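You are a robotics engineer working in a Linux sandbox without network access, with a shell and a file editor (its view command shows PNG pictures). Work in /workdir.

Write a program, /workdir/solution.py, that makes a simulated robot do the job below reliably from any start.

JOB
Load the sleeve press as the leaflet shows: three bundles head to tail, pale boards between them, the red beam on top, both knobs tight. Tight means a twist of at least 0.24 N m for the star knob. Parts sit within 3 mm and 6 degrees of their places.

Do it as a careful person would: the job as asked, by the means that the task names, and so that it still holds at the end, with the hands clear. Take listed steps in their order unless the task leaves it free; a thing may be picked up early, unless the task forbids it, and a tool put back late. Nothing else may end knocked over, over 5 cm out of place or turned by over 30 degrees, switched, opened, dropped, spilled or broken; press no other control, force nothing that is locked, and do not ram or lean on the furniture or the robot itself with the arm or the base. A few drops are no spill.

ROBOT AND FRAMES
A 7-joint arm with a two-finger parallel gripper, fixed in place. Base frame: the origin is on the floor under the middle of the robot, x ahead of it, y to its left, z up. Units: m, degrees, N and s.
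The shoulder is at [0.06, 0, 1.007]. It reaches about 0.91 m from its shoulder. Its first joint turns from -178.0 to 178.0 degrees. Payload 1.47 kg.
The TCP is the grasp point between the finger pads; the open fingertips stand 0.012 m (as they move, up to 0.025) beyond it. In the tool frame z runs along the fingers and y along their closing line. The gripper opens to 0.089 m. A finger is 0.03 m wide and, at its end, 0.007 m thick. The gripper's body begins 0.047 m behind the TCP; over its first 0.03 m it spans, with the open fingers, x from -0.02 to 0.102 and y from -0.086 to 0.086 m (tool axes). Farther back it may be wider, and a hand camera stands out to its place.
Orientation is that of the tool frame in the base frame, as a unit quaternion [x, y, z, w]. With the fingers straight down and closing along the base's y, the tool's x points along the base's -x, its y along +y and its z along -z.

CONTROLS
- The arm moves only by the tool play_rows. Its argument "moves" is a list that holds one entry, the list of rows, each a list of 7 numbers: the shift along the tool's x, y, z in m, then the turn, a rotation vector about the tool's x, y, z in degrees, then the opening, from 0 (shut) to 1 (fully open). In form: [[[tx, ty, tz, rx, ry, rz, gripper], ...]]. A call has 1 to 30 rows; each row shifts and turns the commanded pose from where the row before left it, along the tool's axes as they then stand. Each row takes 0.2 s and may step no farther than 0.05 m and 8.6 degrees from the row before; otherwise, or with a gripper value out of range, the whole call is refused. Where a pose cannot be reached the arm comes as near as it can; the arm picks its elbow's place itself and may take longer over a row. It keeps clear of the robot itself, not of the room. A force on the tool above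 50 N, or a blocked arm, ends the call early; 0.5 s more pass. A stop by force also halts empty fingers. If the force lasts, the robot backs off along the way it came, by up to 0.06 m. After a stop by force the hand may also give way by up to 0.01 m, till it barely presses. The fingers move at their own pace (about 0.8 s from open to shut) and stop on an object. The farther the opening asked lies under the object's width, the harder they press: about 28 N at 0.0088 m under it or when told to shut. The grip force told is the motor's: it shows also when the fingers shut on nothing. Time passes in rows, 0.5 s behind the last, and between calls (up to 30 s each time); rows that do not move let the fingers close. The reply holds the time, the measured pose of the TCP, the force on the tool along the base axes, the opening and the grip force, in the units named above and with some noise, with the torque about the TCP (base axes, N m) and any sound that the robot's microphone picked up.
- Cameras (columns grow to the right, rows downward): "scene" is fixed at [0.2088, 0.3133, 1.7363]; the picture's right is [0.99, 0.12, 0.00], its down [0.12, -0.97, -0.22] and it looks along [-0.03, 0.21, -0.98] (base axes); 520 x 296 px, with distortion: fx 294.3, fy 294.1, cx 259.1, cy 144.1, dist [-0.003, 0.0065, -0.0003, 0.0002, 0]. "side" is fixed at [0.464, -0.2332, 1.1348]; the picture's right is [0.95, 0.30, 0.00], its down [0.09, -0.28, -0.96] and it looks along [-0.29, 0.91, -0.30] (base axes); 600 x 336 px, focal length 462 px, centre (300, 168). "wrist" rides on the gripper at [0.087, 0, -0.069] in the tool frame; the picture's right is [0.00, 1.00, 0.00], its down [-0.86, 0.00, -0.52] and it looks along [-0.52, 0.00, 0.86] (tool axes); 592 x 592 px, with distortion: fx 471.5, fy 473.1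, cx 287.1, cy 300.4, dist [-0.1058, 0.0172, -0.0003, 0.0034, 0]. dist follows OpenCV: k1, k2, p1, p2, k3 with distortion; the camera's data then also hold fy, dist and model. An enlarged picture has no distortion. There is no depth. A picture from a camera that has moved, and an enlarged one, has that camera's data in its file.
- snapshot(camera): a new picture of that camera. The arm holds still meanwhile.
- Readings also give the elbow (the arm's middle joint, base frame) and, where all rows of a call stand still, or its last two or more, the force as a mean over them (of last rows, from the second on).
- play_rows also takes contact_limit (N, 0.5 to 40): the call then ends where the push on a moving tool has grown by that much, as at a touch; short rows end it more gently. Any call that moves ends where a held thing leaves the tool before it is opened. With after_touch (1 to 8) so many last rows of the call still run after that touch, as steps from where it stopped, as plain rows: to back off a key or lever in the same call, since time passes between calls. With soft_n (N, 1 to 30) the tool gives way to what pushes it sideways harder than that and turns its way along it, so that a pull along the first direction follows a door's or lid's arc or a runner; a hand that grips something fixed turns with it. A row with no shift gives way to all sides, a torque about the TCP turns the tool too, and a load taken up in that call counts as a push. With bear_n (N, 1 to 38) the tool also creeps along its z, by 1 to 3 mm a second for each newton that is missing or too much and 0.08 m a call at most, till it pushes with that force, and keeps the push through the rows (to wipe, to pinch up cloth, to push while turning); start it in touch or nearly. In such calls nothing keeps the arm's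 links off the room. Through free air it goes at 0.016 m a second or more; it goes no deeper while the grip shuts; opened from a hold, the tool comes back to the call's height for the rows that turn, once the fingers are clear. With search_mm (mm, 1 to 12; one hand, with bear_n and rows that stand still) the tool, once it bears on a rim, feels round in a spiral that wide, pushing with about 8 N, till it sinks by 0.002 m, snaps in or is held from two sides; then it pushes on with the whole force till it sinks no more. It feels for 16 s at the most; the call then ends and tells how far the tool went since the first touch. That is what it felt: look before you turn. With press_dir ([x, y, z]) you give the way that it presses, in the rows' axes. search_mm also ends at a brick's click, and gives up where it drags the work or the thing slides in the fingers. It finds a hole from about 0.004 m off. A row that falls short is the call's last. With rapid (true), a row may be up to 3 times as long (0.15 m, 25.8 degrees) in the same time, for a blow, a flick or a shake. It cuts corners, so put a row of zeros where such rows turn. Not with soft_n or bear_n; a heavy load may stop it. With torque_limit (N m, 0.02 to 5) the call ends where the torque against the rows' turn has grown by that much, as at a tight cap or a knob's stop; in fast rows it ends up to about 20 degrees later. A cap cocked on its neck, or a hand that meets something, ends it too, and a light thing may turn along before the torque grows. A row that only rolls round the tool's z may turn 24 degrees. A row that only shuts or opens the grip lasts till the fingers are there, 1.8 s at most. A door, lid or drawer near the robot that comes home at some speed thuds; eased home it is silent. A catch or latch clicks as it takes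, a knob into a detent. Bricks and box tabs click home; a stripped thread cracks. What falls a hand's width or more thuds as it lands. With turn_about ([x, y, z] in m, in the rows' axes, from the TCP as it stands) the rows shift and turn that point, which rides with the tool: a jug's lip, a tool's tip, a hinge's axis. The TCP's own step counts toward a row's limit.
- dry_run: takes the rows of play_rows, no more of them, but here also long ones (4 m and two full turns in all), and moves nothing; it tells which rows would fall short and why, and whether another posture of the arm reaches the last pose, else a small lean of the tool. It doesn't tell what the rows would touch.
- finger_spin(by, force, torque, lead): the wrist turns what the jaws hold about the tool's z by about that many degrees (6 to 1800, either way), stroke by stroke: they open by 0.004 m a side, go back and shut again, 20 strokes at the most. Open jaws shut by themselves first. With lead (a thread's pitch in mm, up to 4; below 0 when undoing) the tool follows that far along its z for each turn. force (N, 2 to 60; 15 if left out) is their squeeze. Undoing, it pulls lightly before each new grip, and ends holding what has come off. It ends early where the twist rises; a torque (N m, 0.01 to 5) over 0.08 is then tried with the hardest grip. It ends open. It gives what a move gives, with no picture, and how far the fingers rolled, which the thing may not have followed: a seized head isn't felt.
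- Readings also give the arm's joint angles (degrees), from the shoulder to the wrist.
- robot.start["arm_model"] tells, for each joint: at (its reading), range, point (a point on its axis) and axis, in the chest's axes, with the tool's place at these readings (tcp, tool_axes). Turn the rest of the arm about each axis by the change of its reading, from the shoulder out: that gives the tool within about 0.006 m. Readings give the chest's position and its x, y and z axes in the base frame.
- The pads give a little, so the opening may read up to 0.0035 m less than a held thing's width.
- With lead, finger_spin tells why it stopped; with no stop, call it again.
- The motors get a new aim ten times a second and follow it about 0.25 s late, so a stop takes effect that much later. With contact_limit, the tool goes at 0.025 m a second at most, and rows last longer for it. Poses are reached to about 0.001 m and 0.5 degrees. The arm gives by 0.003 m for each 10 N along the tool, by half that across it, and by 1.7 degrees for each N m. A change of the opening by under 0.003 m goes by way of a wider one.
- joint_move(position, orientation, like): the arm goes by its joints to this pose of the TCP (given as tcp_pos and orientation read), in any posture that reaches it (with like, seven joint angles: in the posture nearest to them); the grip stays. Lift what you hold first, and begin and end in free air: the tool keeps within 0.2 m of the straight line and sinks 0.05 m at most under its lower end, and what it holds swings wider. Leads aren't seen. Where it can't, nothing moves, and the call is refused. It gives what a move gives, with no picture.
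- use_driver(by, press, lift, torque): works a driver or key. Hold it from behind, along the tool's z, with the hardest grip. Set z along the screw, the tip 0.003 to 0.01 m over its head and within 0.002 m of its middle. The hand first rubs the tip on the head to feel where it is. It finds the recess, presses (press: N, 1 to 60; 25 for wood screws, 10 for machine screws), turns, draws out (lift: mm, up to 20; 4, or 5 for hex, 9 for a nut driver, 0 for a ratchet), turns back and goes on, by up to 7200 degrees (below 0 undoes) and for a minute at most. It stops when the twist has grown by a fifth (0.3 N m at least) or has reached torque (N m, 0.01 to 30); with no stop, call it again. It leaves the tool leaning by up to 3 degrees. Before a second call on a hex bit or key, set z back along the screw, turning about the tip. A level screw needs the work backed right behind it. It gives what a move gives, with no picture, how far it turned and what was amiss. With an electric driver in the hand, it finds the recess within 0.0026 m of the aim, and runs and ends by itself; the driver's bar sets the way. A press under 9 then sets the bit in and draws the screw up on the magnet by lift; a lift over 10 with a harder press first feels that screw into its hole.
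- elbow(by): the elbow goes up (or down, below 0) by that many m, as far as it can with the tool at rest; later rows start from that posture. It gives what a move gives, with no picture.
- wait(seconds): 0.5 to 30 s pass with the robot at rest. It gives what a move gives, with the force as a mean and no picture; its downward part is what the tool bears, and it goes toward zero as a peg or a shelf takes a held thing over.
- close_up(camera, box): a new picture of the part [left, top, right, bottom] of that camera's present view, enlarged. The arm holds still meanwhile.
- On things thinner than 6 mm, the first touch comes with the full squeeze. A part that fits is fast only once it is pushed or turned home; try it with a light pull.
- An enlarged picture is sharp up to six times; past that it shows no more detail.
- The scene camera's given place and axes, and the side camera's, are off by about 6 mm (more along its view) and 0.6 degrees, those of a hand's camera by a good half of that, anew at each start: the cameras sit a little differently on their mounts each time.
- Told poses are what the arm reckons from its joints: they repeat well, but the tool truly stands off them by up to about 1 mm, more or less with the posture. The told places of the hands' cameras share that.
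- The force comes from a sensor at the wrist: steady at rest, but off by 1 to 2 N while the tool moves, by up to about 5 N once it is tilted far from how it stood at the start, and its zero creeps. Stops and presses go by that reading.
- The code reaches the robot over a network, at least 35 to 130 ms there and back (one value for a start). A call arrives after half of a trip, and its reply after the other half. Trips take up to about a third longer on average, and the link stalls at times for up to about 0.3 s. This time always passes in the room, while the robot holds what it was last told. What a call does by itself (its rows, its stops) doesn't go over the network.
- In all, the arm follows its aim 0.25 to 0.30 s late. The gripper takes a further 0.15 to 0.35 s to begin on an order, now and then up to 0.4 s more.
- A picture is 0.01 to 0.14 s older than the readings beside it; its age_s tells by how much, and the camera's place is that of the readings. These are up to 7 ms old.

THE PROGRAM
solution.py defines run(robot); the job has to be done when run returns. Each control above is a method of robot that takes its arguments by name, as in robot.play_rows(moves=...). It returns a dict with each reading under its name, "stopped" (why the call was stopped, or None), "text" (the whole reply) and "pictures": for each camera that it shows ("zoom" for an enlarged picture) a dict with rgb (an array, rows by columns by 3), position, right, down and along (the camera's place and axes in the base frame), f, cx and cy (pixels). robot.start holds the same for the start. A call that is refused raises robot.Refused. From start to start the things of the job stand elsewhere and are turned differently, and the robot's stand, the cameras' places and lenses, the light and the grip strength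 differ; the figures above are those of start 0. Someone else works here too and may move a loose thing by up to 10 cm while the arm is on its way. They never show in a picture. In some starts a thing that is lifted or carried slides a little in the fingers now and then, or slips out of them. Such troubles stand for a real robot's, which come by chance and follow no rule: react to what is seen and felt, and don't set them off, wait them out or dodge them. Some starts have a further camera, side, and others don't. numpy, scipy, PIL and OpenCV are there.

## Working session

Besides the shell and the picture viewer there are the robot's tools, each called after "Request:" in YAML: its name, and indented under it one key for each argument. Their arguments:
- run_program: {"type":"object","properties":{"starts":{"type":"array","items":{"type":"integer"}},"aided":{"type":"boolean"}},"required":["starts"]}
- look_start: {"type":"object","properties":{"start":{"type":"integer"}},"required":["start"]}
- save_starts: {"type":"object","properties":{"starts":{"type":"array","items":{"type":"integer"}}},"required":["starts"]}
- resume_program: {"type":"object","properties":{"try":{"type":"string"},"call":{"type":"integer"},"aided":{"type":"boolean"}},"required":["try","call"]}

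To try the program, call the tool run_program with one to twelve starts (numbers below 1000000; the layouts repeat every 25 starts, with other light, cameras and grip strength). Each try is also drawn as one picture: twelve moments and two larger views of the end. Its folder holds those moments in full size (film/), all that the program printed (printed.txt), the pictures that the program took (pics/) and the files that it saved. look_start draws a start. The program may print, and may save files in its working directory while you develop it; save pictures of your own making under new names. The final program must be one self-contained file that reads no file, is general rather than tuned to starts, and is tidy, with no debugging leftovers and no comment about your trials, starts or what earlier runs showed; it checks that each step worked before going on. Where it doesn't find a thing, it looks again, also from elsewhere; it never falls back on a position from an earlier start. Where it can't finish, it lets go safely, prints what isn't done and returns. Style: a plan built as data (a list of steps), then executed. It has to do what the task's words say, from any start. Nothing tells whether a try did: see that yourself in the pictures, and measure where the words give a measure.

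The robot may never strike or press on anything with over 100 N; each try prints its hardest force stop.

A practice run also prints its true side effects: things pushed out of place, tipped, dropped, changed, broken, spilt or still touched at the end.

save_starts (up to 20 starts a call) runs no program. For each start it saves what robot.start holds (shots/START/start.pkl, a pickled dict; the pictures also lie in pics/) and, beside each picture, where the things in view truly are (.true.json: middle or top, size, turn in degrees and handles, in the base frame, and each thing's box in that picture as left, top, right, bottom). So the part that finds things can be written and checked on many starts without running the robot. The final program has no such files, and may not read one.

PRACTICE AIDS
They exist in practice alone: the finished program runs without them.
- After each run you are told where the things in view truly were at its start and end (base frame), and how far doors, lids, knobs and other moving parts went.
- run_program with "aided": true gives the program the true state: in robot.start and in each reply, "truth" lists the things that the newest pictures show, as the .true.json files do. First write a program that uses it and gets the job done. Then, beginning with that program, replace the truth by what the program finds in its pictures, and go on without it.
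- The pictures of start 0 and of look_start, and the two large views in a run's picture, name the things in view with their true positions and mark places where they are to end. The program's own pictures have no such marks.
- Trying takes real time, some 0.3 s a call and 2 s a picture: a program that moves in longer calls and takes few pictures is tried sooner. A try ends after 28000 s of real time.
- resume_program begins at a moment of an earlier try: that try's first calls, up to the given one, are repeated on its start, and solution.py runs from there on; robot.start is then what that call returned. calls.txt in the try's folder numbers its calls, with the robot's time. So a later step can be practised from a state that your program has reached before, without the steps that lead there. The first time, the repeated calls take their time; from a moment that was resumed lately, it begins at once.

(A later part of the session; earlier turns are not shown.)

Request:
run_program:
  starts: [574523,642222,166976,791993,790050,322234,318982,223062,433280,416253,90617,81191]

```text
start 574523: the program ran to its end; ended at 776 s after 274 calls; force stops 0; side effects: none; picture: runs/045_start574523/film.png
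truly, at the start (base frame, m): yellow strapped bundle middle [0.019, 0.599, 0.762], turned -42.0 degrees; pale pressing board middle [0.087, 0.769, 0.767], turned 45.0 degrees; yellow strapped bundle middle [0.153, 0.465, 0.762], turned -47.0 degrees; pale pressing board middle [0.147, 0.709, 0.767], turned 45.0 degrees; yellow strapped bundle middle [0.288, 0.33, 0.762], turned -41.0 degrees; red beam middle [0.396, 0.46, 0.77], turned 45.0 degrees; star knob middle [0.421, 0.364, 0.762], turned -45.0 degrees; star knob middle [0.481, 0.424, 0.762], turned -45.0 degrees; iron press bed middle [0.258, 0.569, 0.816], turned -45.0 degrees; press kit board middle [0.237, 0.548, 0.751], turned -45.0 degrees
truly, at the end (base frame, m): yellow strapped bundle middle [0.259, 0.57, 0.778], turned -45.0 degrees; pale pressing board middle [0.259, 0.57, 0.823], turned 135.0 degrees; yellow strapped bundle middle [0.258, 0.57, 0.808], turned 135.0 degrees; pale pressing board middle [0.258, 0.571, 0.793], turned 135.0 degrees; yellow strapped bundle middle [0.258, 0.571, 0.838], turned -45.0 degrees; red beam middle [0.258, 0.571, 0.856], turned 135.0 degrees; star knob middle [0.192, 0.636, 0.875], turned 65.0 degrees; star knob middle [0.325, 0.503, 0.875], turned 33.0 degrees; iron press bed middle [0.258, 0.57, 0.816], turned -45.0 degrees; press kit board middle [0.237, 0.548, 0.751], turned -45.0 degrees; press leaflet middle [0.459, 0.81, 0.873], turned -47.0 degrees
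The press is loaded and both knobs are tight.

start 642222: the program ran to its end; ended at 801 s after 303 calls; force stops 0; side effects: none; picture: runs/045_start642222/film.png
truly, at the start (base frame, m): yellow strapped bundle middle [0.09, 0.599, 0.762], turned -42.0 degrees; pale pressing board middle [0.158, 0.769, 0.767], turned 45.0 degrees; yellow strapped bundle middle [0.224, 0.465, 0.762], turned -47.0 degrees; pale pressing board middle [0.218, 0.709, 0.767], turned 45.0 degrees; yellow strapped bundle middle [0.359, 0.33, 0.762], turned -41.0 degrees; red beam middle [0.467, 0.46, 0.77], turned 45.0 degrees; star knob middle [0.491, 0.364, 0.762], turned -45.0 degrees; star knob middle [0.552, 0.424, 0.762], turned -45.0 degrees
truly, at the end (base frame, m): yellow strapped bundle middle [0.329, 0.57, 0.778], turned -45.0 degrees; pale pressing board middle [0.329, 0.571, 0.823], turned 135.0 degrees; yellow strapped bundle middle [0.329, 0.57, 0.808], turned 135.0 degrees; pale pressing board middle [0.33, 0.571, 0.793], turned 135.0 degrees; yellow strapped bundle middle [0.329, 0.571, 0.838], turned -45.0 degrees; red beam middle [0.329, 0.571, 0.857], turned 135.0 degrees; star knob middle [0.395, 0.503, 0.875], turned 40.0 degrees; star knob middle [0.263, 0.636, 0.875], turned 69.0 degrees; iron press bed middle [0.329, 0.57, 0.816], turned -45.0 degrees; press kit board middle [0.308, 0.548, 0.751], turned -45.0 degrees; press leaflet middle [0.522, 0.784, 0.873], turned -37.0 degrees
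lay the second bundle, wide end to the left: the part slipped out of the fingers
The press is loaded and both knobs are tight.

start 166976: the program ran to its end; ended at 862 s after 311 calls; force stops 0; side effects: none; picture: runs/045_start166976/film.png
truly, at the start (base frame, m): yellow strapped bundle middle [0.437, 0.51, 0.762], turned -87.0 degrees; pale pressing board middle [0.605, 0.582, 0.767], turned 0.0 degrees; yellow strapped bundle middle [0.437, 0.32, 0.762], turned -92.0 degrees; pale pressing board middle [0.605, 0.497, 0.767], turned 0.0 degrees; yellow strapped bundle middle [0.437, 0.13, 0.762], turned -86.0 degrees; red beam middle [0.605, 0.145, 0.77], turned 0.0 degrees; star knob middle [0.548, 0.043, 0.762], turned -24.0 degrees; star knob middle [0.651, 0.048, 0.762], turned -136.0 degrees; press kit board middle [0.555, 0.32, 0.751], turned -90.0 degrees; iron press bed middle [0.585, 0.32, 0.816], turned -90.0 degrees
truly, at the end (base frame, m): yellow strapped bundle middle [0.586, 0.321, 0.778], turned -90.0 degrees; pale pressing board middle [0.586, 0.321, 0.823], turned 90.0 degrees; yellow strapped bundle middle [0.586, 0.322, 0.808], turned 90.0 degrees; pale pressing board middle [0.586, 0.321, 0.793], turned 90.0 degrees; yellow strapped bundle middle [0.586, 0.322, 0.838], turned -90.0 degrees; red beam middle [0.586, 0.321, 0.857], turned 90.0 degrees; star knob middle [0.585, 0.226, 0.875], turned 71.0 degrees; star knob middle [0.585, 0.414, 0.875], turned -20.0 degrees; iron press bed middle [0.585, 0.32, 0.816], turned -90.0 degrees; press kit board middle [0.555, 0.32, 0.751], turned -90.0 degrees; press leaflet middle [0.911, 0.267, 0.873], turned -95.0 degrees
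lay the first bundle, wide end to the right: the part slipped out of the fingers
set a knob on the right rod: the part slipped out of the fingers
The press is loaded and both knobs are tight.

start 791993: the program ran to its end; ended at 754 s after 275 calls; force stops 0; side effects: none; picture: runs/045_start791993/film.png
truly, at the start (base frame, m): yellow strapped bundle middle [-0.016, 0.564, 0.762], turned -42.0 degrees; pale pressing board middle [0.052, 0.733, 0.767], turned 45.0 degrees; yellow strapped bundle middle [0.165, 0.405, 0.762], turned 44.0 degrees; pale pressing board middle [0.112, 0.673, 0.767], turned 45.0 degrees; yellow strapped bundle middle [0.252, 0.295, 0.762], turned -41.0 degrees; red beam middle [0.361, 0.424, 0.77], turned 45.0 degrees; star knob middle [0.372, 0.321, 0.762], turned 162.0 degrees; star knob middle [0.445, 0.389, 0.762], turned -45.0 degrees; iron press bed middle [0.223, 0.534, 0.816], turned -45.0 degrees; press kit board middle [0.202, 0.513, 0.751], turned -45.0 degrees
truly, at the end (base frame, m): yellow strapped bundle middle [0.223, 0.535, 0.778], turned -45.0 degrees; pale pressing board middle [0.223, 0.535, 0.823], turned 135.0 degrees; yellow strapped bundle middle [0.223, 0.535, 0.808], turned 135.0 degrees; pale pressing board middle [0.222, 0.535, 0.793], turned 135.0 degrees; yellow strapped bundle middle [0.223, 0.535, 0.838], turned -45.0 degrees; red beam middle [0.222, 0.535, 0.856], turned 135.0 degrees; star knob middle [0.156, 0.601, 0.875], turned -88.0 degrees; star knob middle [0.289, 0.468, 0.875], turned 33.0 degrees; iron press bed middle [0.223, 0.534, 0.816], turned -45.0 degrees; press kit board middle [0.202, 0.513, 0.751], turned -45.0 degrees; press leaflet middle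 [0.498, 0.693, 0.873], turned -39.0 degrees
The press is loaded and both knobs are tight.

start 790050: the program ran to its end; ended at 769 s after 292 calls; force stops 0; side effects: none; picture: runs/045_start790050/film.png
truly, at the start (base frame, m): yellow strapped bundle middle [0.054, 0.634, 0.762], turned -42.0 degrees; pale pressing board middle [0.122, 0.804, 0.767], turned 45.0 degrees; yellow strapped bundle middle [0.189, 0.5, 0.762], turned -47.0 degrees; pale pressing board middle [0.182, 0.744, 0.767], turned 45.0 degrees; yellow strapped bundle middle [0.323, 0.366, 0.762], turned -41.0 degrees; red beam middle [0.431, 0.495, 0.77], turned 45.0 degrees; star knob middle [0.456, 0.4, 0.762], turned -45.0 degrees; star knob middle [0.526, 0.468, 0.762], turned -37.0 degrees; press kit board middle [0.272, 0.583, 0.751], turned -45.0 degrees; iron press bed middle [0.293, 0.605, 0.816], turned -45.0 degrees
truly, at the end (base frame, m): yellow strapped bundle middle [0.293, 0.606, 0.778], turned -45.0 degrees; pale pressing board middle [0.294, 0.604, 0.823], turned 135.0 degrees; yellow strapped bundle middle [0.293, 0.606, 0.808], turned 135.0 degrees; pale pressing board middle [0.294, 0.606, 0.793], turned 135.0 degrees; yellow strapped bundle middle [0.293, 0.606, 0.838], turned -45.0 degrees; red beam middle [0.294, 0.605, 0.857], turned 135.0 degrees; star knob middle [0.227, 0.671, 0.875], turned 78.0 degrees; star knob middle [0.36, 0.538, 0.875], turned 30.0 degrees; iron press bed middle [0.294, 0.605, 0.816], turned -45.0 degrees; press kit board middle [0.272, 0.584, 0.751], turned -45.0 degrees; press leaflet middle [0.47, 0.824, 0.873], turned -44.0 degrees
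The press is loaded and both knobs are tight.

start 322234: the program ran to its end; ended at 783 s after 301 calls; force stops 0; side effects: none; picture: runs/045_start322234/film.png
truly, at the start (base frame, m): yellow strapped bundle middle [0.125, 0.564, 0.762], turned -42.0 degrees; pale pressing board middle [0.193, 0.733, 0.767], turned 45.0 degrees; yellow strapped bundle middle [0.274, 0.445, 0.762], turned -53.0 degrees; pale pressing board middle [0.253, 0.673, 0.767], turned 45.0 degrees; yellow strapped bundle middle [0.394, 0.295, 0.762], turned -41.0 degrees; red beam middle [0.502, 0.424, 0.77], turned 45.0 degrees; star knob middle [0.52, 0.347, 0.762], turned -144.0 degrees; star knob middle [0.587, 0.389, 0.762], turned -45.0 degrees
truly, at the end (base frame, m): yellow strapped bundle middle [0.365, 0.535, 0.778], turned -45.0 degrees; pale pressing board middle [0.365, 0.535, 0.823], turned 135.0 degrees; yellow strapped bundle middle [0.364, 0.534, 0.808], turned 135.0 degrees; pale pressing board middle [0.364, 0.535, 0.793], turned 135.0 degrees; yellow strapped bundle middle [0.364, 0.535, 0.838], turned -45.0 degrees; red beam middle [0.364, 0.535, 0.856], turned 135.0 degrees; star knob middle [0.298, 0.601, 0.875], turned -21.0 degrees; star knob middle [0.431, 0.468, 0.875], turned 20.0 degrees; iron press bed middle [0.365, 0.534, 0.816], turned -45.0 degrees; press kit board middle [0.343, 0.513, 0.751], turned -45.0 degrees; press leaflet middle [0.473, 0.812, 0.873], turned -47.0 degrees
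The press is loaded and both knobs are tight.

start 318982: the program ran to its end; ended at 786 s after 280 calls; force stops 0; side effects: none; picture: runs/045_start318982/film.png
truly, at the start (base frame, m): yellow strapped bundle middle [0.125, 0.634, 0.762], turned -42.0 degrees; pale pressing board middle [0.193, 0.804, 0.767], turned 45.0 degrees; yellow strapped bundle middle [0.286, 0.492, 0.762], turned -158.0 degrees; pale pressing board middle [0.253, 0.744, 0.767], turned 45.0 degrees; yellow strapped bundle middle [0.394, 0.366, 0.762], turned -41.0 degrees; red beam middle [0.502, 0.495, 0.77], turned 45.0 degrees; star knob middle [0.527, 0.4, 0.762], turned -45.0 degrees; star knob middle [0.587, 0.46, 0.762], turned -45.0 degrees; press kit board middle [0.343, 0.583, 0.751], turned -45.0 degrees; iron press bed middle [0.364, 0.605, 0.816], turned -45.0 degrees
truly, at the end (base frame, m): yellow strapped bundle middle [0.364, 0.606, 0.808], turned 135.0 degrees; pale pressing board middle [0.365, 0.606, 0.823], turned 135.0 degrees; yellow strapped bundle middle [0.365, 0.605, 0.778], turned -44.0 degrees; pale pressing board middle [0.365, 0.606, 0.793], turned 135.0 degrees; yellow strapped bundle middle [0.365, 0.607, 0.838], turned -45.0 degrees; red beam middle [0.364, 0.606, 0.857], turned 135.0 degrees; star knob middle [0.431, 0.538, 0.875], turned 28.0 degrees; star knob middle [0.298, 0.671, 0.875], turned 73.0 degrees; iron press bed middle [0.364, 0.605, 0.816], turned -45.0 degrees; press kit board middle [0.343, 0.583, 0.751], turned -45.0 degrees; press leaflet middle [0.645, 0.79, 0.873], turned -45.0 degrees
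lay the first bundle, wide end to the right: the bundle isn't seen as it was
The press is loaded and both knobs are tight.

start 223062: the program ran to its end; ended at 731 s after 262 calls; force stops 0; side effects: none; picture: runs/045_start223062/film.png
truly, at the start (base frame, m): yellow strapped bundle middle [0.054, 0.564, 0.762], turned -42.0 degrees; pale pressing board middle [0.122, 0.733, 0.767], turned 45.0 degrees; yellow strapped bundle middle [0.202, 0.416, 0.762], turned 10.0 degrees; pale pressing board middle [0.182, 0.673, 0.767], turned 45.0 degrees; yellow strapped bundle middle [0.323, 0.295, 0.762], turned -41.0 degrees; red beam middle [0.431, 0.424, 0.77], turned 45.0 degrees; star knob middle [0.44, 0.322, 0.762], turned 111.0 degrees; star knob middle [0.497, 0.4, 0.762], turned -111.0 degrees
truly, at the end (base frame, m): yellow strapped bundle middle [0.294, 0.535, 0.778], turned -45.0 degrees; pale pressing board middle [0.294, 0.535, 0.823], turned 135.0 degrees; yellow strapped bundle middle [0.294, 0.535, 0.808], turned 135.0 degrees; pale pressing board middle [0.293, 0.535, 0.793], turned 135.0 degrees; yellow strapped bundle middle [0.294, 0.535, 0.838], turned -45.0 degrees; red beam middle [0.293, 0.534, 0.856], turned 135.0 degrees; star knob middle [0.36, 0.468, 0.875], turned -178.0 degrees; star knob middle [0.227, 0.601, 0.875], turned 2.0 degrees; iron press bed middle [0.293, 0.534, 0.816], turned -45.0 degrees; press kit board middle [0.272, 0.513, 0.751], turned -45.0 degrees; press leaflet middle [0.392, 0.827, 0.873], turned -41.0 degrees
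The press is loaded and both knobs are tight.

start 433280: the program ran to its end; ended at 753 s after 268 calls; force stops 0; side effects: none; picture: runs/045_start433280/film.png
truly, at the start (base frame, m): yellow strapped bundle middle [0.09, 0.528, 0.762], turned -42.0 degrees; pale pressing board middle [0.158, 0.698, 0.767], turned 45.0 degrees; yellow strapped bundle middle [0.228, 0.416, 0.762], turned -71.0 degrees; pale pressing board middle [0.218, 0.638, 0.767], turned 45.0 degrees; yellow strapped bundle middle [0.359, 0.26, 0.762], turned -41.0 degrees; red beam middle [0.467, 0.389, 0.77], turned 45.0 degrees; star knob middle [0.491, 0.293, 0.762], turned -45.0 degrees; star knob middle [0.552, 0.354, 0.762], turned -45.0 degrees; iron press bed middle [0.329, 0.499, 0.816], turned -45.0 degrees; press kit board middle [0.308, 0.477, 0.751], turned -45.0 degrees
truly, at the end (base frame, m): yellow strapped bundle middle [0.329, 0.5, 0.778], turned -45.0 degrees; pale pressing board middle [0.328, 0.5, 0.823], turned 135.0 degrees; yellow strapped bundle middle [0.329, 0.499, 0.808], turned 135.0 degrees; pale pressing board middle [0.328, 0.498, 0.793], turned 135.0 degrees; yellow strapped bundle middle [0.329, 0.5, 0.838], turned -45.0 degrees; red beam middle [0.329, 0.5, 0.856], turned 135.0 degrees; star knob middle [0.395, 0.432, 0.875], turned 44.0 degrees; star knob middle [0.262, 0.565, 0.875], turned 77.0 degrees; iron press bed middle [0.329, 0.499, 0.816], turned -45.0 degrees; press kit board middle [0.308, 0.477, 0.751], turned -45.0 degrees; press leaflet middle [0.604, 0.613, 0.873], turned -49.0 degrees
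set a knob on the left rod: the knob isn't seen as it was
The press is loaded and both knobs are tight.

start 416253: the program ran to its end; ended at 769 s after 274 calls; force stops 0; side effects: none; picture: runs/045_start416253/film.png
truly, at the start (base frame, m): yellow strapped bundle middle [-0.016, 0.564, 0.762], turned -42.0 degrees; pale pressing board middle [0.052, 0.733, 0.767], turned 45.0 degrees; yellow strapped bundle middle [0.14, 0.441, 0.762], turned -80.0 degrees; pale pressing board middle [0.112, 0.673, 0.767], turned 45.0 degrees; yellow strapped bundle middle [0.252, 0.295, 0.762], turned -41.0 degrees; red beam middle [0.361, 0.424, 0.77], turned 45.0 degrees; star knob middle [0.409, 0.332, 0.762], turned -103.0 degrees; star knob middle [0.445, 0.389, 0.762], turned -45.0 degrees; iron press bed middle [0.223, 0.534, 0.816], turned -45.0 degrees; press kit board middle [0.202, 0.513, 0.751], turned -45.0 degrees
truly, at the end (base frame, m): yellow strapped bundle middle [0.223, 0.535, 0.778], turned -45.0 degrees; pale pressing board middle [0.222, 0.535, 0.823], turned 135.0 degrees; yellow strapped bundle middle [0.221, 0.533, 0.808], turned 135.0 degrees; pale pressing board middle [0.223, 0.535, 0.793], turned 135.0 degrees; yellow strapped bundle middle [0.223, 0.535, 0.838], turned -45.0 degrees; red beam middle [0.222, 0.535, 0.857], turned 135.0 degrees; star knob middle [0.289, 0.468, 0.875], turned -8.0 degrees; star knob middle [0.157, 0.601, 0.875], turned 75.0 degrees; iron press bed middle [0.223, 0.534, 0.816], turned -45.0 degrees; press kit board middle [0.202, 0.513, 0.751], turned -45.0 degrees; press leaflet middle [0.484, 0.716, 0.873], turned -43.0 degrees
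The press is loaded and both knobs are tight.

start 90617: the program ran to its end; ended at 807 s after 307 calls; force stops 0; side effects: none; picture: runs/045_start90617/film.png
truly, at the start (base frame, m): yellow strapped bundle middle [0.054, 0.634, 0.762], turned -42.0 degrees; pale pressing board middle [0.122, 0.804, 0.767], turned 45.0 degrees; yellow strapped bundle middle [0.189, 0.5, 0.762], turned -47.0 degrees; pale pressing board middle [0.182, 0.744, 0.767], turned 45.0 degrees; yellow strapped bundle middle [0.332, 0.355, 0.762], turned -56.0 degrees; red beam middle [0.431, 0.495, 0.77], turned 45.0 degrees; star knob middle [0.456, 0.4, 0.762], turned -45.0 degrees; star knob middle [0.501, 0.456, 0.762], turned 57.0 degrees
truly, at the end (base frame, m): yellow strapped bundle middle [0.294, 0.605, 0.778], turned -46.0 degrees; pale pressing board middle [0.294, 0.605, 0.823], turned 135.0 degrees; yellow strapped bundle middle [0.293, 0.604, 0.808], turned 135.0 degrees; pale pressing board middle [0.294, 0.605, 0.793], turned 135.0 degrees; yellow strapped bundle middle [0.293, 0.606, 0.838], turned -45.0 degrees; red beam middle [0.293, 0.605, 0.857], turned 135.0 degrees; star knob middle [0.36, 0.538, 0.875], turned 57.0 degrees; star knob middle [0.227, 0.672, 0.875], turned 163.0 degrees; iron press bed middle [0.294, 0.605, 0.816], turned -45.0 degrees; press kit board middle [0.272, 0.584, 0.751], turned -45.0 degrees; press leaflet middle [0.56, 0.73, 0.873], turned -47.0 degrees
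lay the third bundle, wide end to the right: the part slipped out of the fingers
The press is loaded and both knobs are tight.

start 81191: the program ran to its end; ended at 741 s after 258 calls; force stops 0; side effects: none; picture: runs/045_start81191/film.png
truly, at the start (base frame, m): yellow strapped bundle middle [0.064, 0.6, 0.762], turned -52.0 degrees; pale pressing board middle [0.158, 0.769, 0.767], turned 45.0 degrees; yellow strapped bundle middle [0.224, 0.465, 0.762], turned -47.0 degrees; pale pressing board middle [0.218, 0.709, 0.767], turned 45.0 degrees; yellow strapped bundle middle [0.359, 0.33, 0.762], turned -41.0 degrees; red beam middle [0.467, 0.46, 0.77], turned 45.0 degrees; star knob middle [0.491, 0.364, 0.762], turned -45.0 degrees; star knob middle [0.535, 0.425, 0.762], turned -22.0 degrees; iron press bed middle [0.329, 0.569, 0.816], turned -45.0 degrees; press kit board middle [0.308, 0.548, 0.751], turned -45.0 degrees
truly, at the end (base frame, m): yellow strapped bundle middle [0.329, 0.57, 0.778], turned -45.0 degrees; pale pressing board middle [0.329, 0.57, 0.823], turned 135.0 degrees; yellow strapped bundle middle [0.328, 0.569, 0.808], turned 135.0 degrees; pale pressing board middle [0.329, 0.571, 0.793], turned 135.0 degrees; yellow strapped bundle middle [0.329, 0.57, 0.838], turned -45.0 degrees; red beam middle [0.329, 0.57, 0.856], turned 135.0 degrees; star knob middle [0.395, 0.503, 0.875], turned 49.0 degrees; star knob middle [0.263, 0.636, 0.875], turned 88.0 degrees; iron press bed middle [0.329, 0.57, 0.816], turned -45.0 degrees; press kit board middle [0.308, 0.548, 0.751], turned -45.0 degrees; press leaflet middle [0.593, 0.755, 0.873], turned -49.0 degrees
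The press is loaded and both knobs are tight.
```

```bash
cd /workdir && md5sum solution.py && wc -l solution.py && python3 -m py_compile solution.py && ls runs | tail -30 && grep -n -E "open\(|np\.load|imread|truth|dbg|pickle" solution.py
```

```text
4016a5290d0dfe13803355c379c466ef  solution.py
1654 solution.py
043_start7027
043_start7029
043_start7045
043_start7089
043_start7120
043_start7132
044_start124785
044_start165049
044_start186483
044_start193519
044_start270586
044_start452356
044_start473220
044_start484652
044_start526779
044_start67339
044_start847240
044_start974396
045_start166976
045_start223062
045_start318982
045_start322234
045_start416253
045_start433280
045_start574523
045_start642222
045_start790050
045_start791993
045_start81191
045_start90617
```

View /workdir/runs/045_start166976/film.png

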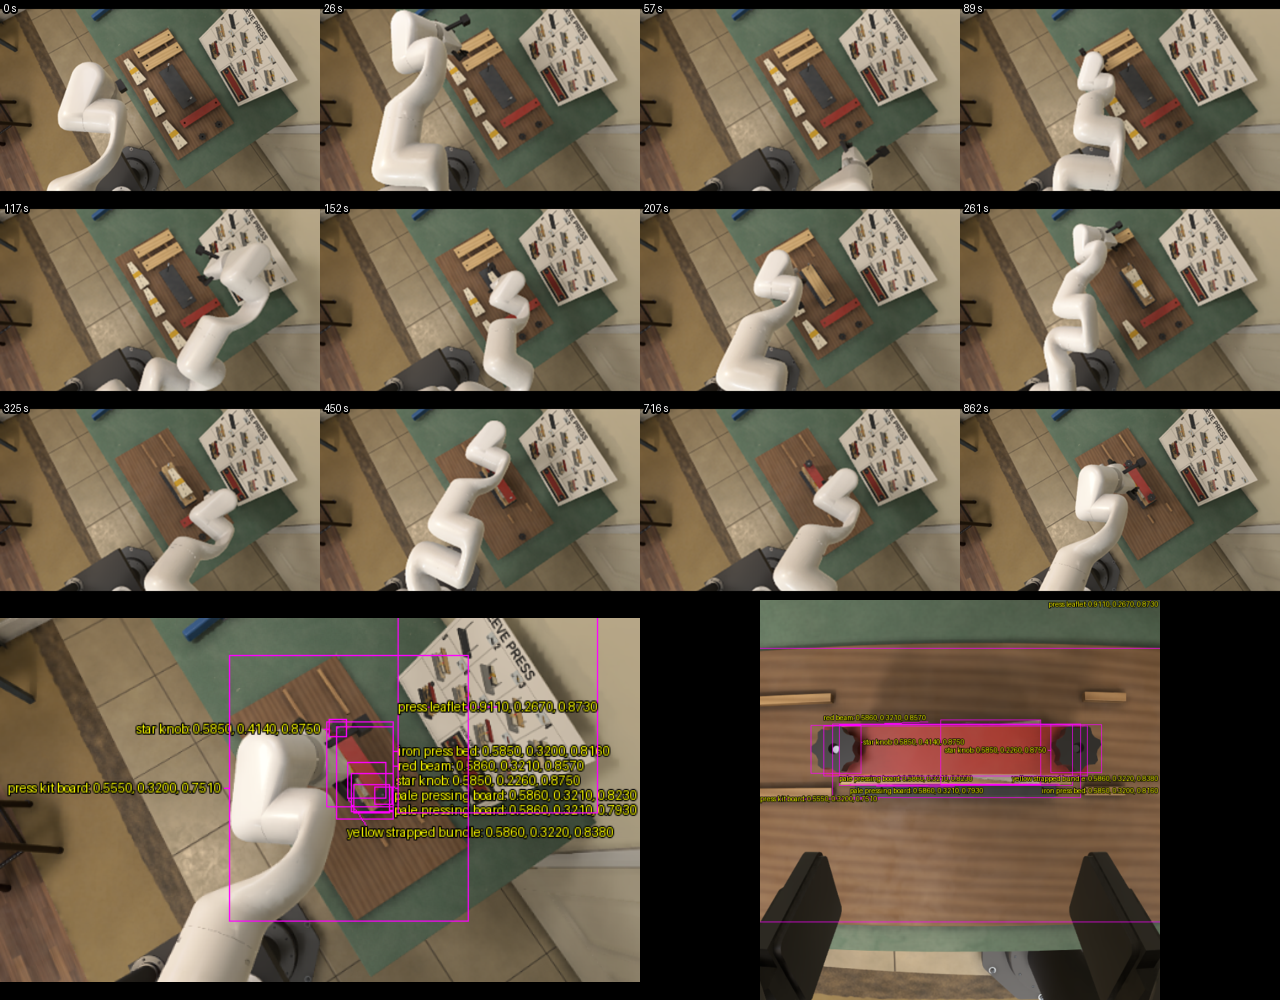

